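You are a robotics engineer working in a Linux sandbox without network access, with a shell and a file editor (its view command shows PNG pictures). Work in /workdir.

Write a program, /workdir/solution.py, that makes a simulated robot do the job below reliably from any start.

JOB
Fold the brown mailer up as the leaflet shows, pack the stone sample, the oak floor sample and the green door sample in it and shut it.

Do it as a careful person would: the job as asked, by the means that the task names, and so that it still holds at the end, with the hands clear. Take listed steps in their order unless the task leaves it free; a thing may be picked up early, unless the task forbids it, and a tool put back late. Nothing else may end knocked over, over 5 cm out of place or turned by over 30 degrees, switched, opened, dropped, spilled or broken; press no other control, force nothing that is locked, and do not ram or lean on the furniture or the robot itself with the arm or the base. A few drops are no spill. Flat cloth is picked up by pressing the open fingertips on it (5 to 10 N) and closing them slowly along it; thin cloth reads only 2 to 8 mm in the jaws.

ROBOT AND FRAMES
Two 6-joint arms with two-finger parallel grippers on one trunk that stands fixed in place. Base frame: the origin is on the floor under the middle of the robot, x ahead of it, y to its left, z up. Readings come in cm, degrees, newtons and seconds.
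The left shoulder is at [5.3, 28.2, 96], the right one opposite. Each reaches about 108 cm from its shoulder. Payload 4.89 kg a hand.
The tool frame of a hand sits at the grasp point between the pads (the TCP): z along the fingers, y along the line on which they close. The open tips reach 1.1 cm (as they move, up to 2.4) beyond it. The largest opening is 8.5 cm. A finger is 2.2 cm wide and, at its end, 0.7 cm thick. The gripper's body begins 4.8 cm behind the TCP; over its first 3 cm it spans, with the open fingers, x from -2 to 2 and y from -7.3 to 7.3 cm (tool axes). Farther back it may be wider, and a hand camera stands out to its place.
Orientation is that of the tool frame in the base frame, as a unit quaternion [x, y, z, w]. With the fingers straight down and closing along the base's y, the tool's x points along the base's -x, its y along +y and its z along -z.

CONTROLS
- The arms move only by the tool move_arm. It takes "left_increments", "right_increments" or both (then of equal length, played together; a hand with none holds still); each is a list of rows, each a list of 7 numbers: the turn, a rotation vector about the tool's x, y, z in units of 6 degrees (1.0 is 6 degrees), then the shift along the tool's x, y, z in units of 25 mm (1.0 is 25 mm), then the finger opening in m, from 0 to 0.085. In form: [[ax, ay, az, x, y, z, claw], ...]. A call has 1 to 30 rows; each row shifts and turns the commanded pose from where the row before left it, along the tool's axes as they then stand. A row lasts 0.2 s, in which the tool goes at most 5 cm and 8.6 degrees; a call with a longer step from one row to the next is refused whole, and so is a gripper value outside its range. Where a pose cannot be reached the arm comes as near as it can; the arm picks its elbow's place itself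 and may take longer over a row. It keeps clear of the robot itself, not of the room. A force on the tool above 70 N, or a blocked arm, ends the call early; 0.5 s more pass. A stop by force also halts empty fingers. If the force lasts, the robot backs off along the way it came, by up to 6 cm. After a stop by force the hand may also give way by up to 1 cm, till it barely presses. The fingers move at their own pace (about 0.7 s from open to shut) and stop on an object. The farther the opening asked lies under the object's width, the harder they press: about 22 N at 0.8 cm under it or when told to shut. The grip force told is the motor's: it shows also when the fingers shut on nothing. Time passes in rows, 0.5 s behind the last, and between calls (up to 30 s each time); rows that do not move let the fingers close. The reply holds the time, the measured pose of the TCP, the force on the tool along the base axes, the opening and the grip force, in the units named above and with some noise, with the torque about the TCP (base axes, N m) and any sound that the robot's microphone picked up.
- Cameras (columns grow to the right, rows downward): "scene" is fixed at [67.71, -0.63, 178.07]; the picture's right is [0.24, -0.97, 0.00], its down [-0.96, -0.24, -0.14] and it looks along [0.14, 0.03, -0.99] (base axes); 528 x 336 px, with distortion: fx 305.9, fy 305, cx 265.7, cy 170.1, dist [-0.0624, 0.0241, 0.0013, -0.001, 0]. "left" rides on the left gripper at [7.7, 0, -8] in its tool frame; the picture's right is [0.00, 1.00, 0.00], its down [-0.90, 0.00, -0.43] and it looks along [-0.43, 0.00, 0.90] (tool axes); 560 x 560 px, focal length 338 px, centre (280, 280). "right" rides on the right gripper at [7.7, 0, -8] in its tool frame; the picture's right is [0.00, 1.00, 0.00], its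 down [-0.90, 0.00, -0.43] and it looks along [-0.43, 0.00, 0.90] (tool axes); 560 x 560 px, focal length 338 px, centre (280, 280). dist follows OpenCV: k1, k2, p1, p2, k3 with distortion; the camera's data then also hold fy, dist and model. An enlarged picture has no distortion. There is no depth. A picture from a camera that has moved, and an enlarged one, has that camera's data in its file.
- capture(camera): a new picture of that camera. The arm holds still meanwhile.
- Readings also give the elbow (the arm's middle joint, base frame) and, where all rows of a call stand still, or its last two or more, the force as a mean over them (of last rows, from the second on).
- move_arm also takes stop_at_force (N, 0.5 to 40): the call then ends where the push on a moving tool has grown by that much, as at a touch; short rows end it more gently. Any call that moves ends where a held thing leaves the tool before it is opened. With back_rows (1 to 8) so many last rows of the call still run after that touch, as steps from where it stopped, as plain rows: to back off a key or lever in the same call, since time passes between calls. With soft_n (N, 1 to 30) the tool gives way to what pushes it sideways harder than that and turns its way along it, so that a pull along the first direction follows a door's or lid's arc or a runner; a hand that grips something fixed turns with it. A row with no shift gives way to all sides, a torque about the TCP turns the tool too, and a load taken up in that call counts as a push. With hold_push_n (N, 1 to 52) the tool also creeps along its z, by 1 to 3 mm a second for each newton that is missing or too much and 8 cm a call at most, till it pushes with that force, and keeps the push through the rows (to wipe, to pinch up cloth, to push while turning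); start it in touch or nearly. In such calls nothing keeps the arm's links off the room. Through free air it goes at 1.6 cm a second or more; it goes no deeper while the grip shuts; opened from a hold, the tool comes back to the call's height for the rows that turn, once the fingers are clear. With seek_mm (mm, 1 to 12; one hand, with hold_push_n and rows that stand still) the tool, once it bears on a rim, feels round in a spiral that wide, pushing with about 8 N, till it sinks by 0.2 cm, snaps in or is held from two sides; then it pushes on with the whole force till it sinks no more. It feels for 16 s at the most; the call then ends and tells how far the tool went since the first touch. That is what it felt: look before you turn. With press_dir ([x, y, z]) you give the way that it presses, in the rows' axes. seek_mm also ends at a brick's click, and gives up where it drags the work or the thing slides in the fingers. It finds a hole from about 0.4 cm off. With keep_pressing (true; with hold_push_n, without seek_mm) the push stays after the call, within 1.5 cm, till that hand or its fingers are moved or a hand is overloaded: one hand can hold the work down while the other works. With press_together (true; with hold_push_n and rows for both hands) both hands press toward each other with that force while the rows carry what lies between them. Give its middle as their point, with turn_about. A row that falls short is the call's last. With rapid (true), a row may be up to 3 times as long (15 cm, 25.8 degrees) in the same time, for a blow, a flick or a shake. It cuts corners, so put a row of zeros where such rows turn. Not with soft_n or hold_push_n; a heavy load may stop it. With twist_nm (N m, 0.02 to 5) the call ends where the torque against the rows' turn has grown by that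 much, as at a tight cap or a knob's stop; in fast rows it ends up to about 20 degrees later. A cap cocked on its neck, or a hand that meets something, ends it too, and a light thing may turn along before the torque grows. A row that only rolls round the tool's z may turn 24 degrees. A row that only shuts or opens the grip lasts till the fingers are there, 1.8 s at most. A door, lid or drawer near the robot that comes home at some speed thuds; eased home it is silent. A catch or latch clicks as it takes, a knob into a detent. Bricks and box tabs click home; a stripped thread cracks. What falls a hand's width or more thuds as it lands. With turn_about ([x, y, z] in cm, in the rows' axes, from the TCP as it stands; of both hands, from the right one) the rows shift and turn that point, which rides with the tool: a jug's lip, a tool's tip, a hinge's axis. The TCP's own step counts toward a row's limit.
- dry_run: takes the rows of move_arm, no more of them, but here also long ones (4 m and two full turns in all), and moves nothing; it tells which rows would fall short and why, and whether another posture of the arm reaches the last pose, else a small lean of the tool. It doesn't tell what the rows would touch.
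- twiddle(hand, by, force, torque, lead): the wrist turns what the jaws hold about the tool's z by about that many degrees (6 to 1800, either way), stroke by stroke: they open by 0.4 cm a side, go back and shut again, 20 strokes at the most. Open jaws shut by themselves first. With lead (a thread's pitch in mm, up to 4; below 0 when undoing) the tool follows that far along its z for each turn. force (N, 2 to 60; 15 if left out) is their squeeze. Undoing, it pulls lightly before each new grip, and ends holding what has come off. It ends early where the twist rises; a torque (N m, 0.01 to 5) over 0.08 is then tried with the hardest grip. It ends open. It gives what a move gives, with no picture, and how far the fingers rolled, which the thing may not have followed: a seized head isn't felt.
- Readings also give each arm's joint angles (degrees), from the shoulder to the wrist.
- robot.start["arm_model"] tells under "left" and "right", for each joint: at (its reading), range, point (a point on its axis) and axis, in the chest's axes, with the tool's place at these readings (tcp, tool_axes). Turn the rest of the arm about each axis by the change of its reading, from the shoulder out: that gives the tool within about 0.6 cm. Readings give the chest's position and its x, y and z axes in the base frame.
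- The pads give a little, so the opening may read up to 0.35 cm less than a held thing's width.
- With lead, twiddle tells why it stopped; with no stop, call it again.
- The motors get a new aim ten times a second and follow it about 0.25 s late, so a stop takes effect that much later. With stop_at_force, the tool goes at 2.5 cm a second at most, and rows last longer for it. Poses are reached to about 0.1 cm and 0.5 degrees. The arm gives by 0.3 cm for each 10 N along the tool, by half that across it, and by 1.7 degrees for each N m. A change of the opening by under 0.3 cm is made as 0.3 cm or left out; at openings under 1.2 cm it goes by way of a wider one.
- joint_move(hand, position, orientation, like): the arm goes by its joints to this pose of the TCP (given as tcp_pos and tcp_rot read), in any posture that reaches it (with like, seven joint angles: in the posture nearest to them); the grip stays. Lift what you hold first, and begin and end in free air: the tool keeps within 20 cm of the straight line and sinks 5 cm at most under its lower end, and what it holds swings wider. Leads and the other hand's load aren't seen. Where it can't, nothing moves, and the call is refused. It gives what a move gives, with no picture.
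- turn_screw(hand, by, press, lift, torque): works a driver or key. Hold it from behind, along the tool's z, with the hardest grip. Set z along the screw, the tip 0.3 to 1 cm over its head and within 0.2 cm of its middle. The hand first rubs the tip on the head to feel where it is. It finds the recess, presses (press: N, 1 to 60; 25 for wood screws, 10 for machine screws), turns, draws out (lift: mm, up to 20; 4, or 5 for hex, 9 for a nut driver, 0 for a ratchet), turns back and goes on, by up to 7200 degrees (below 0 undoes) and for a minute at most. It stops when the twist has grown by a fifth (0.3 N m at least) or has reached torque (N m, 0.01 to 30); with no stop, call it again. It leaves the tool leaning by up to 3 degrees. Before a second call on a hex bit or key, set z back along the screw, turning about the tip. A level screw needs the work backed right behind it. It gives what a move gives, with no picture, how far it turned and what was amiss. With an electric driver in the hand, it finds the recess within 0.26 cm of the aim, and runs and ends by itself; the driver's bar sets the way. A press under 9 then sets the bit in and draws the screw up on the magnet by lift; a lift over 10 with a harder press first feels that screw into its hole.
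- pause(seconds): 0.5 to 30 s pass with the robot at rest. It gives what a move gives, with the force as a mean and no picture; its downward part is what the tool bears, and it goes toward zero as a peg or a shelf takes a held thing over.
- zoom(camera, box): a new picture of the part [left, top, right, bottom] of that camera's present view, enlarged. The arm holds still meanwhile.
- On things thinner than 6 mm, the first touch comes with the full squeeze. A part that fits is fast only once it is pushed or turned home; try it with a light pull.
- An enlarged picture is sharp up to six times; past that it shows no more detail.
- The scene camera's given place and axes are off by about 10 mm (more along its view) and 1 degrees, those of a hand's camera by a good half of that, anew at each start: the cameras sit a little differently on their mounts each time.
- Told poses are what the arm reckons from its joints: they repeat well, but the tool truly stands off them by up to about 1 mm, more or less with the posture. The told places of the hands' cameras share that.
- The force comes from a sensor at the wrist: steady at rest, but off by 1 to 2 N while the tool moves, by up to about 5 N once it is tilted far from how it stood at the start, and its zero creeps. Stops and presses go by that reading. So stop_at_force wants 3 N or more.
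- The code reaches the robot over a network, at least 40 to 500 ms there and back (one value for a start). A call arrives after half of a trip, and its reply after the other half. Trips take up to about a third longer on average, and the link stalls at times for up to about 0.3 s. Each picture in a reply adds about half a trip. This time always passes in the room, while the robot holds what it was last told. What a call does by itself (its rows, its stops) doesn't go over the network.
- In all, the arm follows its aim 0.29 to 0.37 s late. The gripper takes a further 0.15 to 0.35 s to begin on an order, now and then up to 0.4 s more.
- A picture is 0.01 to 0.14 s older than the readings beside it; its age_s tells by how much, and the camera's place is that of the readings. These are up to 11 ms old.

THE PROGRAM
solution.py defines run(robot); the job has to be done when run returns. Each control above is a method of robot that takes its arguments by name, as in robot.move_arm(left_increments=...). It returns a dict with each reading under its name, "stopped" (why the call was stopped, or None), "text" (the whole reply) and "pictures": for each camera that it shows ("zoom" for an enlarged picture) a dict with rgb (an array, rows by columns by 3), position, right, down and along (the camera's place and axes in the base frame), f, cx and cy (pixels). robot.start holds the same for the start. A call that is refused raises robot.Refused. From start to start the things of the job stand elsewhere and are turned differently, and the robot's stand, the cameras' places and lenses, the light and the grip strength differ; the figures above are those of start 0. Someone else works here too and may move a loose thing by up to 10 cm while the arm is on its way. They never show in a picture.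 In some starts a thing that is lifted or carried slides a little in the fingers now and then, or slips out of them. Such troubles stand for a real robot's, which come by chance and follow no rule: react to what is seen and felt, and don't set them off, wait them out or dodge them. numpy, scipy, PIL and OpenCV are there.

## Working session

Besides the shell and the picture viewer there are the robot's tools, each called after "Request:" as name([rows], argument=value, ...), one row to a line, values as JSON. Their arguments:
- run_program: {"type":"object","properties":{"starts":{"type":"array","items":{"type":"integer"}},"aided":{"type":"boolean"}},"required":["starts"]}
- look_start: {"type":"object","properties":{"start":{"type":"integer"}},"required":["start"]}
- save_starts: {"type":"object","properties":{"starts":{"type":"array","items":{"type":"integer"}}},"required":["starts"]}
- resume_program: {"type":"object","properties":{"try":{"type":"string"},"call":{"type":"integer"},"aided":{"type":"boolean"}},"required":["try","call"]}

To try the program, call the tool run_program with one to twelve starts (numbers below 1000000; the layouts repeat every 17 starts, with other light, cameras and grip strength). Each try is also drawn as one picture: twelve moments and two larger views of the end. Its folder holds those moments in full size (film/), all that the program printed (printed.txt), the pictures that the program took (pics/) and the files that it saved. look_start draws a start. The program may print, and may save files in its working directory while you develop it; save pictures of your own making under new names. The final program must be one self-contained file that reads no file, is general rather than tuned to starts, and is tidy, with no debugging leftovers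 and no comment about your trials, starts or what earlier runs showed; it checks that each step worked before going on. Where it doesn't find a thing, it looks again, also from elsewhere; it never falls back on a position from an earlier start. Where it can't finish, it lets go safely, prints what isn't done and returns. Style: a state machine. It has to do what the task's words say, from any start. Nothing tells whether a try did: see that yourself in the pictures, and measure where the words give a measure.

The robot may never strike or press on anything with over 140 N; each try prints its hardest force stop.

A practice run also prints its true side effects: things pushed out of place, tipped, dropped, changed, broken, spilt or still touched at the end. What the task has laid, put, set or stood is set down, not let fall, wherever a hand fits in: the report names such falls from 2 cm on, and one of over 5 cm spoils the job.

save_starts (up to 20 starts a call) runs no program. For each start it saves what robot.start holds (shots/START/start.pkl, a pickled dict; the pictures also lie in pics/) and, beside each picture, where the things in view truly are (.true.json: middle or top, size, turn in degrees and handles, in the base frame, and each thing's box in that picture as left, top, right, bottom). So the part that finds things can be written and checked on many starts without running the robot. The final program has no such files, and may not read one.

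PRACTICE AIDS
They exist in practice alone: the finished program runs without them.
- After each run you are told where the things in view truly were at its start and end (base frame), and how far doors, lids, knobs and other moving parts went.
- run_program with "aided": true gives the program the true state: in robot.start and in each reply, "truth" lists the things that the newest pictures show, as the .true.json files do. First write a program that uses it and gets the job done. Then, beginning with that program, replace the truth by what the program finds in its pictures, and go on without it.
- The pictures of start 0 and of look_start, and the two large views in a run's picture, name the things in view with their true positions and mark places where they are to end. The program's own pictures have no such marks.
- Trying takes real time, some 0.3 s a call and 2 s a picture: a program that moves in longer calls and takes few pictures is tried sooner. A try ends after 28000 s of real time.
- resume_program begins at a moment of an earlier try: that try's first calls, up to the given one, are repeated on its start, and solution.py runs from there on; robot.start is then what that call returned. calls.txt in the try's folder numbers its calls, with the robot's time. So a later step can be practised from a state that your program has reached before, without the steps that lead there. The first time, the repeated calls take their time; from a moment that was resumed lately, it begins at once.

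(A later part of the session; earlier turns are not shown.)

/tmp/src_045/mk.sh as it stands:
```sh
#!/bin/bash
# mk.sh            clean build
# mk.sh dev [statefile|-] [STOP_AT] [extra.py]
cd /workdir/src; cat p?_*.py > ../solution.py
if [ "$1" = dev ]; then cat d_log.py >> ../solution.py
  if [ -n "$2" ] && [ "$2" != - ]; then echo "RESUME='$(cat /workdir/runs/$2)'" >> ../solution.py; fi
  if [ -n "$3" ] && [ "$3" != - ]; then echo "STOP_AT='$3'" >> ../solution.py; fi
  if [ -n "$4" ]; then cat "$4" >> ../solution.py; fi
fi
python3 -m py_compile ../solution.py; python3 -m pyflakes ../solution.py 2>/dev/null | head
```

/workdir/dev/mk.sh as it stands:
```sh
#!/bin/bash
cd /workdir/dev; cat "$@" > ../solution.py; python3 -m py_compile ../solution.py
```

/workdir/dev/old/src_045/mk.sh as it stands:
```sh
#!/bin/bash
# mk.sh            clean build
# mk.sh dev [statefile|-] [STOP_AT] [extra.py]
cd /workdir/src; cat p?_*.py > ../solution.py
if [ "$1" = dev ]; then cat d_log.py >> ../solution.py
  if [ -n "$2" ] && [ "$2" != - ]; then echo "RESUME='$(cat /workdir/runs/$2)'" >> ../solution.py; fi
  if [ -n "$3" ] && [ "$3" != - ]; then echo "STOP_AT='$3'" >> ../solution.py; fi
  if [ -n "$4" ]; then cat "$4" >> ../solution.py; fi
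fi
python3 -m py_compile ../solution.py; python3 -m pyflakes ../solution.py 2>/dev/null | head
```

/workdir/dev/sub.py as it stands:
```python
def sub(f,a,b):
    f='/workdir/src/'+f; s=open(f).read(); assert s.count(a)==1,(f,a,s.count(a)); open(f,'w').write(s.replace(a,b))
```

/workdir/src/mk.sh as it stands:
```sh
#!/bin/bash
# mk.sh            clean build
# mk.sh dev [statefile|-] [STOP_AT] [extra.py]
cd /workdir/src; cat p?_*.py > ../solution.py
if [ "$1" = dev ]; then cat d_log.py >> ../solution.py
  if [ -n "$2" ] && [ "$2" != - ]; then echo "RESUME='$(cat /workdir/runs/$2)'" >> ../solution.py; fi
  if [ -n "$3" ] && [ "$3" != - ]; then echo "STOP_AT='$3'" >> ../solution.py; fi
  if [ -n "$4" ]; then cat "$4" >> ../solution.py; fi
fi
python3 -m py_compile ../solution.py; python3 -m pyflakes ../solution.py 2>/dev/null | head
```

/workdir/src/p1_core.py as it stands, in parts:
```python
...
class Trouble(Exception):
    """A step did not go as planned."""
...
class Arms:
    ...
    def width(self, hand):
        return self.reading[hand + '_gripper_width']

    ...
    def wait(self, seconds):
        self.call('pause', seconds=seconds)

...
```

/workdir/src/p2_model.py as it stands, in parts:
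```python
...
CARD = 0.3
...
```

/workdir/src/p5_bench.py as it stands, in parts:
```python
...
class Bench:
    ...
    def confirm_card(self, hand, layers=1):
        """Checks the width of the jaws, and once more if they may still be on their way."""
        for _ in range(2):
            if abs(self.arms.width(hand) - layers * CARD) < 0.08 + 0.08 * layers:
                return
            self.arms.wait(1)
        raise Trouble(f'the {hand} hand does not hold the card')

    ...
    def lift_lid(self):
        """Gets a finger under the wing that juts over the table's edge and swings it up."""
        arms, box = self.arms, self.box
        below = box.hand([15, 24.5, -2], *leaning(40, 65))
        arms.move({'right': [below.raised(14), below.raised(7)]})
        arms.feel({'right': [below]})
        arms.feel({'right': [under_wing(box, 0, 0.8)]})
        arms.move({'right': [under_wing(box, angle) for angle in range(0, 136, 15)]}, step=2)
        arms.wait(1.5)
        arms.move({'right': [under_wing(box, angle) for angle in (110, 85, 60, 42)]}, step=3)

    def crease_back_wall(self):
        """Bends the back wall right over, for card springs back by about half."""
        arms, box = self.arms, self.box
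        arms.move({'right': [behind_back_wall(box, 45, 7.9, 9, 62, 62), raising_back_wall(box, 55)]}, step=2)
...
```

```bash
cd /workdir; cat src/p3_vision.py; cat dev/inj4.py; cat src/d_log.py
```

```text
# ------------------------------------------------------------------------------------------ vision

class Grid:
    """A map of a rectangle of the floor plan, with x down its rows and y along its columns."""

    def __init__(self, low, high, cell):
        self.low, self.cell = np.array(low, float), cell
        axes = [np.arange(start, end, cell) for start, end in zip(low, high)]
        self.places = np.stack(np.meshgrid(*axes, indexing='ij'), -1)
        self.shape = self.places.shape[:2]

    def points(self, height):
        return np.dstack([self.places, np.full(self.shape, height)])

    def cover(self, polygons, margin=0.0):
        return fill(self.shape, [(polygon[:, 1::-1] - self.low[::-1]) / self.cell
                                 for polygon in polygons], margin / self.cell)


def fill(shape, polygons, margin=0.0):
    """The mask of the polygons (given as columns and rows), grown by a margin."""
    mask = np.zeros(shape, np.uint8)
    for polygon in polygons:
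        cv2.fillPoly(mask, [np.round(np.clip(polygon, -1e4, 1e4) * 16).astype(np.int32)], 1, shift=4)
    return cv2.distanceTransform(1 - mask, cv2.DIST_L2, 5) <= margin if margin else mask > 0


def patches(mask):
    """The outlines of those parts of a mask that are more than specks and slivers."""
    def contours(image):
        return cv2.findContours(image, cv2.RETR_EXTERNAL, cv2.CHAIN_APPROX_NONE)[0]

    mask = np.uint8(mask)
    cv2.drawContours(mask, contours(mask), -1, 1, cv2.FILLED)
    return [patch[:, 0] for patch in contours(cv2.morphologyEx(mask, cv2.MORPH_OPEN, np.ones((7, 7), np.uint8)))]


def sample(image, pixels, outside=np.nan):
    return cv2.remap(image, pixels.astype(np.float32), None, cv2.INTER_LINEAR,
                     borderMode=cv2.BORDER_CONSTANT, borderValue=outside)


class View:
    """A picture, with its colours measured against the blue of the table."""

    CARD_WARMTH = 0.22

    def __init__(self, camera, picture, mounts):
        self.camera, self.mounts = camera, mounts
        self.told_place = np.array(picture['position'], float)
        self.told_axes = np.column_stack([picture[axis] for axis in ('right', 'down', 'along')])
        self.focal = np.array([picture['f'], picture.get('fy') or picture['f']])
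        self.centre = np.array([picture['cx'], picture['cy']])
        self.lens = np.zeros(5) if picture.get('dist') is None else np.array(picture['dist'])
        red, green, blue = cv2.split(cv2.GaussianBlur(np.float32(picture['rgb']), (0, 0), 0.7))
        light = red + green + blue + 10
        warmth, greenness = (red - blue) / light, (green - (red + blue) / 2) / light
        lit = light > 0.5 * np.median(light)
        level = np.percentile(warmth[lit], 8)
        for _ in range(6):
            table = lit & (np.abs(warmth - level) < 0.035)
            level = np.median(warmth[table])
        self.light = light / np.median(light[table])
        self.warmth = (warmth - level) / self.CARD_WARMTH
        self.greenness = (greenness - np.median(greenness[table])) / self.CARD_WARMTH
        self.table = np.float32((np.hypot(self.warmth, self.greenness) < 0.25) & (self.light > 0.25))
        self.card = np.float32((self.warmth > 0.7) & (self.greenness < 0.3) & (self.light > 0.15))

    def stance(self):
        """Place and axes of the camera, corrected for how it sits on its mount."""
        mount = self.mounts[self.camera]
        return (self.told_place + self.told_axes @ mount[3:],
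                self.told_axes @ Rotation.from_rotvec(mount[:3], degrees=True).as_matrix())

    def project(self, points):
        place, axes = self.stance()
        seen = (points - place) @ axes
        x, y = np.moveaxis(seen[..., :2] / np.maximum(seen[..., 2:], 1), -1, 0)
        k1, k2, p1, p2, k3 = self.lens
        r2 = np.minimum(x * x + y * y, 2)
        radial = 1 + r2 * (k1 + r2 * (k2 + r2 * k3))
        return self.centre + self.focal * np.stack(
            [x * radial + 2 * p1 * x * y + p2 * (r2 + 2 * x * x),
             y * radial + 2 * p2 * x * y + p1 * (r2 + 2 * y * y)], -1)

    def takes_in(self, points):
        pixels = self.project(points)
        return np.all((pixels > 2) & (pixels < np.array(self.light.shape[::-1]) - 3))

    def shadow(self, points, height):
        """Where the points seem to lie on a level plane."""
        place, _ = self.stance()
        return place + (points - place) * ((height - place[2]) / (points[:, 2:] - place[2]))

    def plan(self, image, grid, height):
        return sample(image, self.project(grid.points(height)), 0)

    def silhouette(self, polygons, margin=0.0):
        return fill(self.light.shape, [self.project(polygon) for polygon in polygons], margin)

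    def borders(self, pixels, normals, span):
        """How far along its normal the nearest change from card to table lies from each pixel."""
        steps = np.arange(-span - 4, span + 5)
        tracks = pixels[:, None] + steps[:, None] * normals[:, None]
        card, table = (sample(mask, tracks, 0) > 0.5 for mask in (self.card, self.table))
        warmth = np.nan_to_num(sample(self.warmth, tracks))
        at = np.arange(4, len(steps) - 4)
        fits = card[:, at - 2] & card[:, at - 3] & table[:, at + 3] & table[:, at + 4]
        middle = (warmth[:, at - 2] + warmth[:, at + 3]) / 2
        above, below = warmth[:, at] - middle, middle - warmth[:, at + 1]
        fits &= (above >= 0) & (below > 0)
        offsets = np.where(fits, steps[at] + above / np.maximum(above + below, 1e-6), np.inf)
        return offsets[np.arange(len(pixels)), np.abs(offsets).argmin(1)]


def rim_points(spacing=0.7):
    """Points along the outline of every panel: panel names, places and directions of the rim."""
    names, points, directions = [], [], []
    for name, panel in PANELS.items():
        for start, end in zip(panel.outline, np.roll(panel.outline, -1, 0)):
            count = int(np.linalg.norm(end - start) / spacing)
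            for share in (np.arange(count) + 0.5) / max(count, 1):
                names.append(list(PANELS).index(name))
                points.append(start + share * (end - start))
                directions.append(unit(end - start))
    return np.array(names), np.array(points), np.array(directions)


RIM_PANEL, RIM_POINT, RIM_DIRECTION = rim_points()
Sighting = namedtuple('Sighting', 'frame folds support')
FOLD_SLACK = {'back wall': 6, 'lid': 8, 'tuck flap': 4, **both('lid wing', 4), **both('back ear', 6)}


class Fit:
    """Lays the mailer's model onto the borders between card and table in some views.

    It adjusts the mailer's place, the folds named in `slack` and, when calibrating, the height of
    the table and the seats of the cameras on their mounts.
    """

    MOUNT_SLACK = {'scene': [0.8] * 3 + [0.8, 0.8, 1.5],
                   'left': [0.5] * 3 + [0.5] * 3, 'right': [0.5] * 3 + [0.5] * 3}

    def __init__(self, views, frame, folds, slack, calibrate=False):
        self.views, self.folds, self.free = views, dict(folds), list(slack)
        self.mounts = views[0].mounts
        self.cameras = sorted({view.camera for view in views}) if calibrate else []
        self.values = np.array([*frame.origin, frame.yaw, *(folds.get(name, 0) for name in slack),
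                                *(v for camera in self.cameras for v in self.mounts[camera])])
        self.slack = np.array([5, 5, 5 if calibrate else 1e-3, 10, *slack.values(),
                               *(v for camera in self.cameras for v in self.MOUNT_SLACK[camera])])
        self.expected = self.values.copy()
        self.expected[4 + len(slack):] = 0

    def adopt(self, values):
        self.frame = Frame(values[:3], values[3])
        self.folds.update(zip(self.free, values[4:]))
        for camera, mount in zip(self.cameras, values[4 + len(self.free):].reshape(-1, 6)):
            self.mounts[camera] = mount
        turns, shifts = map(np.array, zip(*placements(self.frame, self.folds).values()))
        self.turns = turns[RIM_PANEL]
        self.rim = np.einsum('nij,nj->ni', self.turns, RIM_POINT) + shifts[RIM_PANEL]

    def match(self, view, reach):
        """The rim points on the silhouette, their normals in the picture and where they are seen."""
        pixels = view.project(self.rim)
        along = view.project(self.rim + np.einsum('nij,nj->ni', self.turns, RIM_DIRECTION) / 10) - pixels
        normals = along[:, ::-1] * [1, -1] / (np.linalg.norm(along, axis=1, keepdims=True) + 1e-9)
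        mask = np.float32(view.silhouette(outlines(self.frame, self.folds)))
        ahead, behind = (sample(mask, (pixels + way * 2.5 * normals)[None])[0] for way in (1, -1))
        index = np.flatnonzero(np.abs(ahead - behind) > 0.9)
        if not len(index):
            return index, np.zeros((0, 2)), np.zeros(0)
        normals, pixels = normals[index] * np.sign(behind - ahead)[index, None], pixels[index]
        face = view.project(self.rim[index] + self.turns[index, :, 2] * CARD / 2) - pixels
        scale = view.focal[0] / np.linalg.norm(self.frame.origin - view.told_place)
        offsets = view.borders(pixels, normals, max(3, int(reach * scale)))
        offsets -= np.abs((face * normals).sum(1))
        found = np.isfinite(offsets)
        return index[found], normals[found], ((pixels * normals).sum(1) + offsets)[found]

    def errors(self, values, matches):
        self.adopt(values)
        return np.concatenate([(view.project(self.rim[index]) * normals).sum(1) - seen
                               for view, (index, normals, seen) in zip(self.views, matches)])

    def solve(self, reaches=(2.5, 2, 1.5, 1, 0.7, 0.5, 0.4)):
        for reach in reaches:
            self.adopt(self.values)
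            matches = [self.match(view, reach) for view in self.views]
            errors = self.errors(self.values, matches)
            slopes = np.column_stack([(self.errors(self.values + change, matches) - errors) / 0.02
                                      for change in 0.02 * np.eye(len(self.values))]) * self.slack
            start, step = (self.values - self.expected) / self.slack, np.zeros(len(self.values))
            for _ in range(4):
                weights = 0.15 / (1 + ((errors + slopes @ step) / max(1, 2.5 * reach)) ** 2)
                step = -np.linalg.solve((slopes.T * weights) @ slopes + np.eye(len(step)),
                                        (slopes.T * weights) @ errors + start)
            self.values = self.values + step * self.slack
        close = np.abs(self.errors(self.values, matches)) < 1.5
        return Sighting(self.frame, self.folds, int(close.sum()))


class Table:
    """The table top: a frame on its front edge, with x pointing away from the robot.

    The first view is the one from above; any further ones show how far the top goes to the sides.
    """

    GRID = Grid((35, -85), (150, 85), 0.5)

    def __init__(self, views, height):
        grid = self.GRID
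        tops = [self.largest(view.plan(view.table, grid, height) > 0.5) for view in views]
        self.frame = self.front_line(self.front_points(views[0], tops[0], height), height)
        local = self.frame.local(grid.points(height))
        self.depth = np.percentile(local[tops[0], 0], 99.5)
        near = np.any(tops, 0) & (local[..., 0] > 0) & (local[..., 0] < 35)
        self.limits = np.percentile(local[near, 1], [0.5, 99.5])

    @staticmethod
    def largest(mask):
        """The large patches of a mask."""
        mask = cv2.morphologyEx(np.uint8(mask), cv2.MORPH_OPEN, np.ones((3, 3), np.uint8))
        count, labels, stats, _ = cv2.connectedComponentsWithStats(mask)
        if count < 2:
            raise Trouble('the table is not in view')
        areas = stats[1:, cv2.CC_STAT_AREA]
        return np.isin(labels, 1 + np.flatnonzero(areas > 0.25 * areas.max()))

    def front_points(self, view, top, height):
        """Places where the blue top borders on the wooden floor on the robot's side."""
        columns = np.flatnonzero(top.any(0))
        points = self.GRID.points(height)[top.argmax(0)[columns], columns]
        pixels = view.project(points)
        per_cm = view.project(points + X) - pixels
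        scale = np.linalg.norm(per_cm, axis=1)
        shifts = view.borders(pixels, per_cm / scale[:, None], 4) / scale
        found = np.isfinite(shifts)
        return points[found] + shifts[found, None] * X

    @staticmethod
    def front_line(points, height):
        if len(points) < 20:
            raise Trouble("the table's edge is not in view")
        x, y = points[:, 0], points[:, 1]
        lines = [(start, slope) for slope in np.arange(-0.3, 0.3, 0.01)
                 for start in np.percentile(x - slope * y, np.arange(5, 100, 10))]
        start, slope = max(lines, key=lambda line: np.sum(np.abs(x - line[0] - line[1] * y) < 0.4))
        for band in (0.7, 0.4, 0.3):
            near = np.abs(x - start - slope * y) < band
            slope, start = np.polyfit(y[near], x[near], 1)
        return Frame([start, 0, height], -np.degrees(np.arctan(slope)))

    def outline(self):
        return self.frame.rectangle(0, self.depth, *self.limits)

    def holds(self, points, margin=0.0):
        x, y, _ = np.moveaxis(self.frame.local(points), -1, 0)
        return ((x > margin) & (x < self.depth - margin)
                & (y > self.limits[0] + margin) & (y < self.limits[1] - margin))


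class Eyes:
    """Finds the table, the mailer and the samples."""

    USUAL_TABLE_HEIGHT = 75.0
    SAMPLE_GRID, SAMPLE_TOP = Grid((45, -80), (125, 80), 0.2), 1.7
    INSIDE = Grid((-8.5, -5.5), (8.6, 5.6), 0.5)
    GREEN, OAK = 0.25, 0.72

    def __init__(self, robot):
        self.robot = robot
        self.mounts = {camera: np.zeros(6) for camera in ('scene', *HANDS)}
        self.height, self.table, self.views = self.USUAL_TABLE_HEIGHT, None, []

    def view(self, camera):
        return View(camera, self.robot.capture(camera=camera)['pictures'][camera], self.mounts)

    def search(self, view, folds, near, turn):
        """The rough place of the mailer, turned by up to `turn` from how it is expected."""
        grid, patch = Grid((25, -85), (150, 85), 1.0), Grid((-34, -34), (34.5, 34.5), 1.0)
        evidence = (view.plan(view.card, grid, self.height) * self.table.holds(grid.points(self.height))
                    - view.plan(view.table, grid, self.height))
        best = -np.inf, None
        for yaw in near.yaw + np.arange(-turn, turn + 1, 4):
            shadows = [view.shadow(outline, self.height) - near.origin
                       for outline in outlines(Frame(near.origin, yaw), folds)]
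            scores = cv2.filter2D(np.float32(evidence), -1, np.float32(patch.cover(shadows)),
                                  borderType=cv2.BORDER_CONSTANT)
            if scores.max() > best[0]:
                place = grid.points(self.height).reshape(-1, 3)[scores.argmax()]
                best = scores.max(), Frame(place, yaw)
        return best[1]

    def first_look(self):
        """The flat blank as the uncorrected scene camera shows it."""
        view = self.view('scene')
        self.table = Table([view], self.height)
        rough = self.search(view, {}, Frame(self.table.frame.point([20, 0, 0]), 0), 180)
        return Fit([view], rough, {}, {}).solve()

    def calibrate(self, views, table_views, frame):
        """Corrects the cameras and the table's height, with the flat blank as the pattern."""
        seen = Fit(views, frame, {}, {}, calibrate=True).solve((4, 3, 2.5, 2, 1.5, 1, 0.7, 0.5, 0.4, 0.4))
        self.height = seen.frame.origin[2]
        self.table = Table(table_views, self.height)
        return seen

    def mailer(self, near, shapes, hands):
        """The mailer as it is now: the best fitting of its possible shapes, wherever it stands."""
        self.views = [self.view(camera) for camera in ('scene', *hands)]
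        sightings = []
        for folds in shapes:
            slack = {name: FOLD_SLACK[name] for name in FOLD_SLACK if name in folds}
            for start in (near, self.search(self.views[0], folds, near, 48)):
                sightings.append(Fit(self.views, start, folds, slack).solve())
        return max(sightings, key=lambda seen: seen.support)

    def shows(self, frame, folds, rather_than):
        """The share of card in the newest views where only the first of two shapes has any."""
        card = table = 0
        for view in self.views:
            area = (view.silhouette(outlines(frame, folds)) & view.silhouette([self.table.outline()])
                    & ~view.silhouette(outlines(frame, rather_than), 4))
            card, table = card + view.card[area].sum(), table + view.table[area].sum()
        return card / (card + table + 30)

    def contents(self, frame):
        """The colours inside the open box, as the newest scene picture shows them."""
        view = self.views[0]
        pixels = view.project(frame.point(self.INSIDE.points(3)))
        return np.dstack([sample(image, pixels) for image in (np.log(view.light), view.warmth, view.greenness)])

    def newcomer(self, before, after):
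        """How far to the right of the box's middle its contents have changed, if they have."""
        change = np.abs(after - before)
        if np.mean(np.linalg.norm(change, axis=-1) > 0.3) < 0.08:
            return None
        weights = np.linalg.norm(change * [0.15, 1, 1], axis=-1) ** 4
        return np.average(self.INSIDE.places[..., 0], weights=weights)

    def samples(self, view, frame, folds):
        """The samples that lie in full view on the table, by name."""
        grid, top = self.SAMPLE_GRID, self.height + self.SAMPLE_TOP
        other = np.float32((np.hypot(view.warmth, view.greenness) > 0.27) & (view.light > 0.12)
                           & ~view.silhouette(outlines(frame, folds), 2.5))
        solid = ((view.plan(other, grid, self.height) > 0.5) & (view.plan(other, grid, top) > 0.5)
                 & self.table.holds(grid.points(top), 0.8))
        found = {}
        for patch in patches(solid):
            if 25 < cv2.contourArea(patch) * grid.cell ** 2 < 160:
                found.update(self.recognise(view, [patch]) or self.recognise(view, self.split(view, patch)))
        return found

    def split(self, view, patch):
        """Parts a patch, in which samples may touch each other, by colour."""
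        grid, parts = self.SAMPLE_GRID, []
        rest = fill(grid.shape, [patch])
        for colour in (view.greenness > self.GREEN, view.warmth > self.OAK):
            coloured = view.plan(np.float32(colour), grid, self.height + self.SAMPLE_TOP) > 0.5
            parts += [cv2.convexHull(part)[:, 0] for part in patches(rest & coloured)]
            rest &= ~fill(grid.shape, parts, 1)
        return parts + patches(rest)

    def recognise(self, view, candidates):
        """The places of those patches that have the shape and the colour of a sample."""
        grid, found = self.SAMPLE_GRID, {}
        for patch in candidates:
            corners = cv2.boxPoints(cv2.minAreaRect(patch))[:, ::-1] * grid.cell + grid.low
            short, long = sorted(np.diff(corners[:3], axis=0), key=np.linalg.norm)
            width, length = np.linalg.norm(short), np.linalg.norm(long)
            if not (3.8 < width < 6.8 and cv2.contourArea(patch) * grid.cell ** 2 > 0.8 * width * length):
                continue
            corners = np.column_stack([corners, np.full(4, self.height + self.SAMPLE_TOP)])
            name = view.takes_in(corners) and self.sample_name(view, view.silhouette([corners]))
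            if name and abs(length - SAMPLES[name][0] - 0.2) < 1.5:
                found[name] = Frame([*corners.mean(0)[:2], self.height],
                                    wrap(np.degrees(np.arctan2(long[1], long[0])), 180))
        return found

    def sample_name(self, view, area):
        if not area.any():
            return None
        if np.median(view.greenness[area]) > self.GREEN:
            return 'green door sample'
        if np.median(view.warmth[area]) > self.OAK:
            return 'oak floor sample'
        return 'stone sample' if np.median(view.light[area]) > 1.1 else None
ONCE={'carry','roll_flat_flap','tuck_in','bend_wing'}
_move=Arms.move
def drop(self,h):
    _move(self,{h:[self.aim[h].opened(1.5)]*3}); raise Slip('INJECTED slip')
def move(self,ways,*a,**k):
    fn=traceback.extract_stack()[-2].name
    if fn in ONCE:
        ONCE.remove(fn)
        if fn=='carry': _move(self,{'left':ways['left'][:2]},*a,**k); drop(self,'left')
        if fn=='roll_flat_flap': _move(self,ways,*a,**k); drop(self,'left')
        if fn=='tuck_in': _move(self,ways,*a,**k); drop(self,'left')
        if fn=='bend_wing': _move(self,{'left':ways['left'][:3]},*a,**k); drop(self,'left')
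    return _move(self,ways,*a,**k)
Arms.move=move
# ===== dev hooks =====
import pickle, traceback, io, base64, zlib
np.set_printoptions(precision=2, suppress=True, linewidth=220)
TRUTH={}; SHOTS=[]; LOG=open('log.txt','w'); STATE=['']; NCALL=[0]; LASTB={}
STOP_AT=None; START_AT=None; RESUME=None
def log(*a): print(*a,file=LOG,flush=True)
def note(r):
    for t in r.get('truth') or []: TRUTH[t['name'].replace('brown mailer ','')]=t
    return r
def short(n): return ''.join(w[0].upper() if w in HANDS else w[:2] for w in n.split())
def brief(): return ' '.join(f"{short(n)}={t['now']:.0f}" for n,t in sorted(TRUTH.items()) if abs(t.get('now',0))>2.5)
def changed():
    out=[]
    for n,t in sorted(TRUTH.items()):
        if 'now' in t:
            if abs(t['now']-LASTB.get(n,0))>1.5: LASTB[n]=t['now']; out.append(f"{short(n)}={t['now']:.0f}")
        elif n in SAMPLES:
            v=np.array([*t['centre'],4*sin(t['yaw']),4*cos(t['yaw'])])
            if np.abs(v-LASTB.setdefault(n,v)).max()>.4: LASTB[n]=v; out.append(f"{n[:3]}@{t['centre']}{t['yaw']:.0f}")
    return ' '.join(out)
def vec(v,p=1): return '['+' '.join(f'{x+0:.{p}f}'.replace('-0.0','0').replace('.0','') if p else str(int(round(x))) for x in v)+']'
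class Counting:
    def __init__(s,r): s.r=r; s.start=r.start; s.Refused=r.Refused
    def __getattr__(s,n):
        def f(**k):
            NCALL[0]+=1; return note(getattr(s.r,n)(**k))
        return f
def _view(self,camera):
    r=self.robot.capture(camera=camera); p=r['pictures'][camera]
    SHOTS.append(dict(state=STATE[0],camera=camera,call=NCALL[0],truth=dict(TRUTH),picture={**p,'rgb':cv2.imencode('.png',p['rgb'])[1]}))
    return View(camera,p,self.mounts)
Eyes.view=_view
_call=Arms.call
def call(self,control,**kw):
    _call(self,control,**kw); r=self.reading; J=JOB[0]
    where=[f for f in traceback.extract_stack() if hasattr(Job,f.name)][-1]
    B=J.box or Frame([0,0,74],0); hs=[h for h in HANDS if h+'_increments' in kw]
    m=TRUTH.get('brown mailer'); d=''
    if m:
        o=B.local(np.array(m['centre']))[:2]; a=wrap(m['yaw']-B.yaw); v=np.array([*o,a/5])
        if np.abs(v-LASTB.get('box',99)).max()>.15: LASTB['box']=v; d=f"box{vec(o)}{a:.0f}"
    log(f"#{NCALL[0]} {r['clock']:.0f}s {where.name[:9]}:{where.lineno}",*[f"{h[0]}{vec(B.local(self.tip(h)))}F{vec(self.force(h)@B.axes,0)}w{self.width(h)}" for h in hs],d,changed(),('STOP:'+r['stopped'].split(': ',1)[-1][:(9 if 'as was asked' in r['stopped'] else 70)]) if r['stopped'] else '',r.get('heard') or '')
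Arms.call=call
_mailer=Eyes.mailer
def mailer(self,near,shapes,hands):
    s=_mailer(self,near,shapes,hands); m=TRUTH.get('brown mailer')
    SHOTS[-1]['look']=(near.origin,near.yaw,[dict(f) for f in shapes],list(hands))
    e=f"err {vec(s.frame.origin[:2]-m['centre'][:2])} {wrap(s.frame.yaw-m['yaw']):.1f}" if m else ''
    log('LOOK',STATE[0],len(hands),vec(s.frame.origin[:2]),f'{s.frame.yaw:.1f}',e,'n',s.support,*[f"{short(n)}={v:.0f}"+(f"/{TRUTH[n]['now']:.0f}" if n in TRUTH else '') for n,v in s.folds.items() if (abs(v-TRUTH[n]['now'])>6 if n in TRUTH else n in('lid','back wall'))])
    return s
Eyes.mailer=mailer
_shows=Eyes.shows
def shows(self,*a,**k):
    v=_shows(self,*a,**k); log('SHOWS',traceback.extract_stack()[-2].name,f'{v:.2f}'); return v
Eyes.shows=shows
_cal=Eyes.calibrate
def cal(self,*a):
    s=_cal(self,*a); m=TRUTH.get('brown mailer')
    log('CAL',s.frame.origin,round(s.frame.yaw,1),s.support,m and (m['centre'],m['yaw']),'edge',self.table.frame.origin[0].round(2),round(self.table.frame.yaw,1),self.table.limits); return s
Eyes.calibrate=cal
_sam=Eyes.samples
def sam(self,view,*a):
    f=_sam(self,view,*a)
    log('SAMPLES',view.camera,*[f"{n[:3]} {vec(p.origin[:2])}"+(f" err {vec(p.origin[:2]-TRUTH[n]['centre'][:2])} {wrap(p.yaw-TRUTH[n]['yaw'],180):.0f}" if n in TRUTH else '') for n,p in f.items()]); return f
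Eyes.samples=sam
_new=Eyes.newcomer
def new(self,a,b):
    v=_new(self,a,b)
    if a is not b: log('NOTE newcomer',v,(np.linalg.norm(a-b,axis=-1)>.3).mean().round(2))
    return v
Eyes.newcomer=new
JOB=[None]
def flat(o):
    if isinstance(o,Frame): return ('@F',o.origin,o.yaw)
    if isinstance(o,Pose): return ('@P',*o)
    if isinstance(o,Table): return ('@T',flat({k:v for k,v in vars(o).items()}))
    if isinstance(o,dict): return {k:flat(v) for k,v in o.items()}
    return o
def unflat(o):
    if isinstance(o,tuple) and o and isinstance(o[0],str):
        if o[0]=='@F': return Frame(*o[1:])
        if o[0]=='@P': return Pose(*o[1:])
        if o[0]=='@T': t=Table.__new__(Table); vars(t).update(unflat(o[1])); return t
    if isinstance(o,dict): return {k:unflat(v) for k,v in o.items()}
    return o
def snapshot(J,name):
    d=dict(name=name,n=NCALL[0],job={k:v for k,v in vars(J).items() if k not in('arms','eyes','state') and not callable(v)},eyes={k:v for k,v in vars(J.eyes).items() if k not in('robot','views')},aim=J.arms.aim,truth=TRUTH)
    open(f'state_{NCALL[0]}.txt','w').write(base64.b64encode(zlib.compress(pickle.dumps(flat(d)))).decode())
def _wrap(name):
    f=getattr(Job,name)
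    def g(self):
        STATE[0]=name; log('STATE',name,f'#{NCALL[0]}'); snapshot(self,name)
        if name==STOP_AT: raise SystemExit
        try: return f(self)
        except Trouble as t: log('TROUBLE',t); raise
    g.__name__=name; setattr(Job,name,g)
for _n in [n for n in 'survey clear_table align back_wall front_wall ears side_wall pack shut fetch wings close inspect'.split() if hasattr(Job,n)]: _wrap(_n)
def run(robot):
    note(robot.start); JOB[0]=J=Job(Counting(robot)); first=[]
    if RESUME:
        d=unflat(pickle.loads(zlib.decompress(base64.b64decode(RESUME))))
        vars(J).update({k:v for k,v in d['job'].items() if not(k=='contents' and not isinstance(v,dict))}); vars(J.eyes).update(d['eyes']); J.arms.aim=d['aim']; NCALL[0]=d['n']; TRUTH.update(d['truth']); note(robot.start)
        J.state=getattr(J,START_AT or d['name'])
    try: J.run()
    except SystemExit: pass
    finally:
        pickle.dump(dict(shots=SHOTS,mounts=J.eyes.mounts,height=J.eyes.height,table=flat(J.eyes.table)),open('shots.pkl','wb')); log('END',STATE[0],brief())
```

```bash
cd /workdir; cat dev/sub.py; python3 - <<'E'
import sys; sys.path.insert(0,'dev')
from sub import sub
sub('p5_bench.py','''        arms.wait(1.5)
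        self.confirm_card(hand, 2.5)
''','''        arms.wait(1.5)
        if abs(arms.width(hand) - CARD) < CARD / 2:
            self.folds[f'{hand} lid wing'] = 0
            raise Trouble(f'the {hand} wing has gone flat')
        self.confirm_card(hand, 2.5)
''')
E
src/mk.sh dev 049_start42/state_313.txt - /workdir/dev/inj4.py; ls runs | tail -5
```

```text
def sub(f,a,b):
    f='/workdir/src/'+f; s=open(f).read(); assert s.count(a)==1,(f,a,s.count(a)); open(f,'w').write(s.replace(a,b))
050_start42
051_start42
052_start42
053_start42
054_start42
```

Request:
resume_program(try="049_start42", call=313, aided=true)

```text
start 42: the program ran to its end; ended at 675 s after 89 calls; force stops 0; side effects: none; picture: runs/055_start42/film.png
truly, at the start (base frame, cm): brown mailer middle [82.9, 4.2, 74.1], turned 140.0 degrees; stone sample middle [75.4, 36.4, 74.9], turned -27.0 degrees; brown mailer inside top [82.6, 3.9, 74.3], turned 140.0 degrees; oak floor sample middle [78.4, -30.6, 74.8], turned -3.0 degrees; green door sample middle [94.4, 37.8, 74.8], turned 28.0 degrees; brown mailer tuck flap middle [65.4, -16.7, 74.1], turned to -0.0 degrees (shut 90.0, open 0.0); brown mailer right lid wing middle [62.5, -3.0, 74.1], turned to 0.0 degrees (shut 90.0, open 0.0); brown mailer lid middle [71.0, -10.0, 74.1], turned to -0.0 degrees (shut 90.0, open 0.0); brown mailer right inner wall middle [67.6, 16.9, 74.1], turned to 0.0 degrees (shut 90.0, open 0.0); brown mailer left lid wing middle [79.4, -17.1, 74.1], turned to 0.0 degrees (shut 90.0, open 0.0); brown mailer right wall top middle [70.2, 14.7, 74.1], turned to 0.0 degrees (shut 90.0, open 0.0); brown mailer right back ear middle [67.6, 5.0, 74.1], turned to 0.0 degrees (shut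 90.0, open 0.0); brown mailer back wall middle [76.9, -3.0, 74.1], turned to -0.0 degrees (shut 90.0, open 0.0); brown mailer right outer wall middle [72.9, 12.5, 74.1], turned to 0.0 degrees (shut 90.0, open 0.0); brown mailer right front ear middle [79.4, 19.0, 74.1], turned to -0.0 degrees (shut 90.0, open 0.0); brown mailer left back ear middle [86.4, -10.7, 74.1], turned to 0.0 degrees (shut 90.0, open 0.0)
truly, at the end (base frame, cm): brown mailer middle [69.4, 3.4, 74.1], turned -81.0 degrees; brown mailer left wall top middle [67.9, 12.8, 80.4], turned to 90.9 degrees (shut 90.0, open 0.0); brown mailer left outer wall middle [67.8, 13.1, 77.3], turned to 89.6 degrees (shut 90.0, open 0.0); brown mailer left inner wall middle [67.9, 12.4, 77.3], turned to 88.5 degrees (shut 90.0, open 0.0); brown mailer left lid wing middle [68.1, 11.5, 77.9], turned to 103.3 degrees (shut 90.0, open 0.0); brown mailer right wall top middle [71.0, -6.0, 80.4], turned to 93.1 degrees (shut 90.0, open 0.0); brown mailer lid middle [69.5, 3.4, 80.2], turned to 91.2 degrees (shut 90.0, open 0.0); brown mailer right outer wall middle [71.0, -6.3, 77.3], turned to 89.6 degrees (shut 90.0, open 0.0)
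truly, parts that move: brown mailer tuck flap turns from 90 (shut) to 0 (open) degrees: -0 at the start, -1.3 to 115.6 on the way, 88.4 at the end; brown mailer right lid wing turns from 90 (shut) to 0 (open) degrees: 0 at the start, -0.8 to 172 on the way, 97.7 at the end; brown mailer lid turns from 90 (shut) to 0 (open) degrees: -0 at the start, -18.6 to 91.2 on the way, 91.2 at the end; brown mailer right inner wall turns from 90 (shut) to 0 (open) degrees: 0 at the start, 0 to 86.2 on the way, 86.2 at the end; brown mailer left lid wing turns from 90 (shut) to 0 (open) degrees: 0 at the start, -0.5 to 172 on the way, 103.3 at the end; brown mailer right wall top turns from 90 (shut) to 0 (open) degrees: 0 at the start, 0 to 93.2 on the way, 93.1 at the end; brown mailer right back ear turns from 90 (shut) to 0 (open) degrees: 0 at the start, 0 to 0 on the way, 0 at the end; brown mailer back wall turns from 90 (shut) to 0 (open) degrees: -0 at the start, -0 to 91.2 on the way, 91 at the end
wings: INJECTED slip
wings: the left wing has gone flat
shut: INJECTED slip
The mailer is folded, packed and shut.
```

```bash
cd /workdir; grep -E "STATE|TROUBLE|LOOK|SHOWS|END" runs/055_start42/log.txt | cut -c1-200; src/mk.sh; wc solution.py; awk 'length>115' solution.py | wc -l;  awk 'length>110' solution.py | wc -l; python3 - <<'E'
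import ast,re
s=open('/workdir/solution.py').read()
t=ast.parse(s)
names=set()
for n in ast.walk(t):
    if isinstance(n,(ast.FunctionDef,ast.ClassDef)): names.add(n.name)
    if isinstance(n,ast.Name) and isinstance(n.ctx,ast.Store): names.add(n.id)
    if isinstance(n,ast.Attribute) and isinstance(n.ctx,ast.Store): names.add(n.attr)
    if isinstance(n,ast.arg): names.add(n.arg)
for n in sorted(names):
    if len(re.findall(r'\b'+re.escape(n)+r'\b',s))<2: print('unused',n)
E
```

```text
STATE wings #313
LOOK wings 2 [68.4 3.1] -89.1 err [0.4 0.1] -0.1 n 481
LOOK wings 1 [68.5 3.1] -89.4 err [0.5 0.1] -0.4 n 343
TROUBLE INJECTED slip
STATE wings #329
LOOK wings 2 [68.6 2.9] -88.9 err [0.4 0] 0.1 n 433 Lliwi=80/28
LOOK wings 1 [68.4 3] -88.6 err [0.2 0.1] 0.4 n 304 Lliwi=80/28
TROUBLE the left wing has gone flat
STATE wings #347
LOOK wings 2 [68.6 2.8] -88.5 err [0.2 0] 0.5 n 481
LOOK wings 1 [68.8 2.9] -88.8 err [0.4 0.1] 0.2 n 330
STATE shut #373
TROUBLE INJECTED slip
STATE shut #379
LOOK shut 2 [68.8 3.2] -83.4 err [0.3 0.1] -0.4 n 540
SHOWS lid_rise 0.99
LOOK shut 2 [69.6 3.5] -81.0 err [0.2 0.1] -0.0 n 715
SHOWS lid_rise 0.00
END shut bawa=91 frwa=89 Lbaea=90 Lfrea=90 Linwa=88 Lliwi=103 Louwa=90 Lwato=91 li=91 Rbaea=90 Rfrea=90 Rinwa=86 Rliwi=98 Rouwa=90 Rwato=93 tufl=88
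 1665  8597 77921 solution.py
0
6
```

View /workdir/runs/055_start42/film.png

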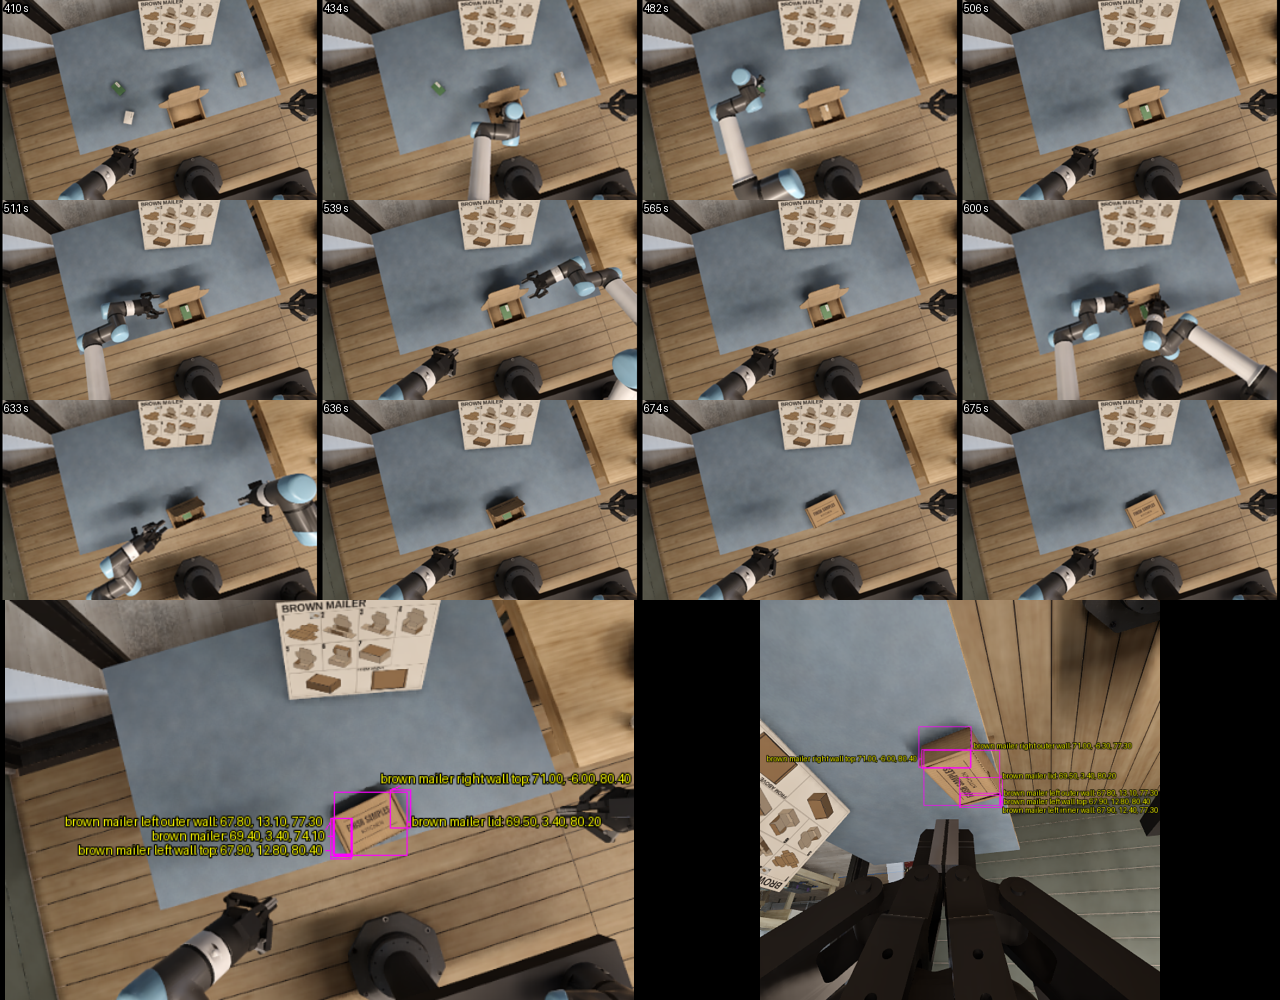

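```bash
cd /workdir; src/mk.sh; grep -c "dev hooks" solution.py; md5sum solution.py; mkdir -p keep; cp solution.py keep/final_v1.py
```

```text
0
0cee8a75c49e84eb26f7b48c890d8b31  solution.py
```

Request:
run_program(starts=[100,101,102,103,104,105,106,107,108,109,110,111])

```text
start 100: the program ran to its end; ended at 596 s after 388 calls; force stops 0; side effects: none; picture: runs/056_start100/film.png
truly, at the start (base frame, cm): brown mailer middle [73.9, 0.6, 74.1], turned -86.0 degrees; stone sample middle [79.5, 30.4, 74.9], turned -42.0 degrees; brown mailer inside top [74.3, 0.6, 74.3], turned -86.0 degrees; oak floor sample middle [71.9, -32.7, 74.8], turned 68.0 degrees; green door sample middle [92.8, 36.1, 74.8], turned -94.0 degrees; brown mailer right inner wall middle [75.2, -19.3, 74.1], turned to 0.0 degrees (shut 90.0, open 0.0); brown mailer right front ear middle [65.6, -12.2, 74.1], turned to -0.0 degrees (shut 90.0, open 0.0); brown mailer right wall top middle [75.0, -15.9, 74.1], turned to 0.0 degrees (shut 90.0, open 0.0); brown mailer right outer wall middle [74.8, -12.4, 74.1], turned to 0.0 degrees (shut 90.0, open 0.0); brown mailer left inner wall middle [72.7, 20.4, 74.1], turned to 0.0 degrees (shut 90.0, open 0.0); brown mailer left front ear middle [64.0, 12.2, 74.1], turned to -0.0 degrees (shut 90.0, open 0.0); brown mailer left wall top middle [72.9, 17.0, 74.1], turned to 0.0 degrees (shut 90.0, open 0.0); brown mailer left outer wall middle [73.1, 13.5, 74.1], turned to 0.0 degrees (shut 90.0, open 0.0); brown mailer right back ear middle [83.9, -11.1, 74.1], turned to 0.0 degrees (shut 90.0, open 0.0); brown mailer front wall middle [64.7, 0.0, 74.1], turned to 0.0 degrees (shut 90.0, open 0.0); brown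 mailer left back ear middle [82.3, 13.4, 74.1], turned to 0.0 degrees (shut 90.0, open 0.0)
truly, at the end (base frame, cm): brown mailer left wall top middle [69.1, 12.6, 80.4], turned to 92.8 degrees (shut 90.0, open 0.0); brown mailer left outer wall middle [69.1, 12.9, 77.3], turned to 89.6 degrees (shut 90.0, open 0.0); brown mailer left lid wing middle [69.2, 11.2, 77.9], turned to 103.3 degrees (shut 90.0, open 0.0); brown mailer left inner wall middle [69.1, 12.2, 77.3], turned to 86.5 degrees (shut 90.0, open 0.0); brown mailer right wall top middle [69.9, -6.5, 80.4], turned to 93.8 degrees (shut 90.0, open 0.0); brown mailer lid middle [69.6, 3.0, 80.2], turned to 91.1 degrees (shut 90.0, open 0.0); brown mailer right outer wall middle [69.9, -6.8, 77.3], turned to 89.6 degrees (shut 90.0, open 0.0); brown mailer right lid wing middle [69.9, -5.4, 77.9], turned to 96.5 degrees (shut 90.0, open 0.0); brown mailer right inner wall middle [69.9, -6.1, 77.3], turned to 85.5 degrees (shut 90.0, open 0.0)
truly, parts that move: brown mailer right inner wall turns from 90 (shut) to 0 (open) degrees: 0 at the start, 0 to 102.2 on the way, 85.5 at the end; brown mailer right front ear turns from 90 (shut) to 0 (open) degrees: -0 at the start, -0 to 171.2 on the way, 89.5 at the end; brown mailer right wall top turns from 90 (shut) to 0 (open) degrees: 0 at the start, 0 to 99.2 on the way, 93.8 at the end; brown mailer right outer wall turns from 90 (shut) to 0 (open) degrees: 0 at the start, -0.3 to 90.4 on the way, 89.6 at the end; brown mailer left inner wall turns from 90 (shut) to 0 (open) degrees: 0 at the start, 0 to 109.4 on the way, 86.5 at the end; brown mailer left front ear turns from 90 (shut) to 0 (open) degrees: -0 at the start, -0 to 170.2 on the way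, 89.6 at the end; brown mailer left wall top turns from 90 (shut) to 0 (open) degrees: 0 at the start, 0 to 99.3 on the way, 92.8 at the end; brown mailer left outer wall turns from 90 (shut) to 0 (open) degrees: 0 at the start, -0.1 to 90.4 on the way, 89.6 at the end
The mailer is folded, packed and shut.

start 101: the program ran to its end; ended at 729 s after 412 calls; force stops 0; side effects: none; picture: runs/056_start101/film.png
truly, at the start (base frame, cm): brown mailer middle [73.0, 0.2, 74.1], turned -95.0 degrees; stone sample middle [63.1, 21.6, 74.9], turned 104.0 degrees; brown mailer inside top [73.4, 0.2, 74.3], turned -95.0 degrees; oak floor sample middle [85.8, -41.2, 74.8], turned -120.0 degrees; green door sample middle [81.0, 33.9, 74.8], turned -46.0 degrees; brown mailer right inner wall middle [71.1, -19.6, 74.1], turned to 0.0 degrees (shut 90.0, open 0.0); brown mailer right wall top middle [71.5, -16.2, 74.1], turned to 0.0 degrees (shut 90.0, open 0.0); brown mailer right outer wall middle [71.8, -12.8, 74.1], turned to 0.0 degrees (shut 90.0, open 0.0); brown mailer right front ear middle [62.7, -11.2, 74.1], turned to -0.0 degrees (shut 90.0, open 0.0); brown mailer right back ear middle [81.0, -12.8, 74.1], turned to 0.0 degrees (shut 90.0, open 0.0); brown mailer left inner wall middle [74.8, 20.0, 74.1], turned to 0.0 degrees (shut 90.0, open 0.0); brown mailer front wall middle [63.7, 1.0, 74.1], turned to 0.0 degrees (shut 90.0, open 0.0); brown mailer left wall top middle [74.5, 16.6, 74.1], turned to 0.0 degrees (shut 90.0, open 0.0); brown mailer right lid wing middle [90.4, -12.5, 74.1], turned to 0.0 degrees (shut 90.0, open 0.0); brown mailer left front ear middle [64.9, 13.2, 74.1], turned to -0.0 degrees (shut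 90.0, open 0.0); brown mailer left outer wall middle [74.1, 13.1, 74.1], turned to 0.0 degrees (shut 90.0, open 0.0)
truly, at the end (base frame, cm): brown mailer middle [68.5, 3.5, 74.1], turned -88.0 degrees; brown mailer left wall top middle [68.2, 13.0, 80.4], turned to 91.2 degrees (shut 90.0, open 0.0); brown mailer left outer wall middle [68.2, 13.3, 77.3], turned to 89.6 degrees (shut 90.0, open 0.0); brown mailer left lid wing middle [68.3, 11.7, 77.9], turned to 103.3 degrees (shut 90.0, open 0.0); brown mailer left inner wall middle [68.2, 12.6, 77.3], turned to 88.2 degrees (shut 90.0, open 0.0); brown mailer right wall top middle [68.9, -6.0, 80.4], turned to 90.6 degrees (shut 90.0, open 0.0); brown mailer lid middle [68.6, 3.5, 80.2], turned to 91.0 degrees (shut 90.0, open 0.0)
truly, parts that move: brown mailer right inner wall turns from 90 (shut) to 0 (open) degrees: 0 at the start, 0 to 109.7 on the way, 88.8 at the end; brown mailer right wall top turns from 90 (shut) to 0 (open) degrees: 0 at the start, 0 to 99.4 on the way, 90.6 at the end; brown mailer right outer wall turns from 90 (shut) to 0 (open) degrees: 0 at the start, -0.2 to 90.4 on the way, 89.6 at the end; brown mailer right front ear turns from 90 (shut) to 0 (open) degrees: -0 at the start, -0 to 169.2 on the way, 89.5 at the end; brown mailer right back ear turns from 90 (shut) to 0 (open) degrees: 0 at the start, -78.9 to 165.9 on the way, 89.6 at the end; brown mailer left inner wall turns from 90 (shut) to 0 (open) degrees: 0 at the start, 0 to 109.6 on the way, 88.2 at the end; brown mailer front wall turns from 90 (shut) to 0 (open) degrees: 0 at the start, 0 to 107.4 on the way, 89.2 at the end; brown mailer left wall top turns from 90 (shut) to 0 (open) degrees: 0 at the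 start, 0 to 99.4 on the way, 91.2 at the end
clear_table: stopped in row 2 (left hand): the held thing left the tool
side_wall: the left hand does not hold the card
The mailer is folded, packed and shut.

start 102: the program ran to its end; ended at 640 s after 433 calls; force stops 0; side effects: none; picture: runs/056_start102/film.png
truly, at the start (base frame, cm): brown mailer middle [72.8, -2.3, 74.1], turned -83.0 degrees; stone sample middle [88.5, 26.2, 74.9], turned 67.0 degrees; brown mailer inside top [73.2, -2.3, 74.3], turned -83.0 degrees; oak floor sample middle [86.1, -29.5, 74.8], turned -157.0 degrees; green door sample middle [76.3, 27.8, 74.8], turned 8.0 degrees; brown mailer right inner wall middle [75.2, -22.1, 74.1], turned to 0.0 degrees (shut 90.0, open 0.0); brown mailer right wall top middle [74.8, -18.7, 74.1], turned to 0.0 degrees (shut 90.0, open 0.0); brown mailer left inner wall middle [70.5, 17.4, 74.1], turned to 0.0 degrees (shut 90.0, open 0.0); brown mailer right outer wall middle [74.4, -15.2, 74.1], turned to 0.0 degrees (shut 90.0, open 0.0); brown mailer right front ear middle [65.2, -15.6, 74.1], turned to -0.0 degrees (shut 90.0, open 0.0); brown mailer left wall top middle [70.9, 14.0, 74.1], turned to 0.0 degrees (shut 90.0, open 0.0); brown mailer right back ear middle [83.4, -13.4, 74.1], turned to 0.0 degrees (shut 90.0, open 0.0); brown mailer left outer wall middle [71.3, 10.6, 74.1], turned to 0.0 degrees (shut 90.0, open 0.0); brown mailer left front ear middle [62.3, 8.7, 74.1], turned to -0.0 degrees (shut 90.0, open 0.0); brown mailer left back ear middle [80.5, 10.9, 74.1], turned to 0.0 degrees (shut 90.0, open 0.0); brown mailer right lid wing middle [92.6, -11.1, 74.1], turned to 0.0 degrees (shut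 90.0, open 0.0)
truly, at the end (base frame, cm): brown mailer middle [69.0, 2.7, 74.1], turned -86.0 degrees; brown mailer left wall top middle [68.3, 12.2, 80.4], turned to 91.0 degrees (shut 90.0, open 0.0); brown mailer left outer wall middle [68.3, 12.5, 77.3], turned to 89.6 degrees (shut 90.0, open 0.0); brown mailer left inner wall middle [68.3, 11.8, 77.3], turned to 88.3 degrees (shut 90.0, open 0.0); brown mailer left lid wing middle [68.4, 10.8, 77.9], turned to 103.3 degrees (shut 90.0, open 0.0); brown mailer right wall top middle [69.7, -6.8, 80.4], turned to 92.9 degrees (shut 90.0, open 0.0); brown mailer right outer wall middle [69.7, -7.2, 77.3], turned to 89.6 degrees (shut 90.0, open 0.0); brown mailer right lid wing middle [69.6, -5.7, 77.9], turned to 97.1 degrees (shut 90.0, open 0.0); brown mailer right inner wall middle [69.7, -6.5, 77.3], turned to 86.4 degrees (shut 90.0, open 0.0); brown mailer lid middle [69.0, 2.7, 80.2], turned to 91.0 degrees (shut 90.0, open 0.0)
truly, parts that move: brown mailer right inner wall turns from 90 (shut) to 0 (open) degrees: 0 at the start, 0 to 109.2 on the way, 86.4 at the end; brown mailer right wall top turns from 90 (shut) to 0 (open) degrees: 0 at the start, 0 to 99.2 on the way, 92.9 at the end; brown mailer left inner wall turns from 90 (shut) to 0 (open) degrees: 0 at the start, 0 to 109.6 on the way, 88.3 at the end; brown mailer right outer wall turns from 90 (shut) to 0 (open) degrees: 0 at the start, -0.3 to 90.4 on the way, 89.6 at the end; brown mailer right front ear turns from 90 (shut) to 0 (open) degrees: -0 at the start, -0 to 171.3 on the way, 89.5 at the end; brown mailer left wall top turns from 90 (shut) to 0 (open) degrees: 0 at the start, 0 to 99.3 on the way, 91 at the end; brown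 mailer right back ear turns from 90 (shut) to 0 (open) degrees: 0 at the start, -78.5 to 161.6 on the way, 89.5 at the end; brown mailer left outer wall turns from 90 (shut) to 0 (open) degrees: 0 at the start, 0 to 90.4 on the way, 89.6 at the end
clear_table: stopped in row 1 (left hand): the held thing left the tool
The mailer is folded, packed and shut.

start 103: the program ran to its end; ended at 641 s after 416 calls; force stops 0; side effects: none; picture: runs/056_start103/film.png
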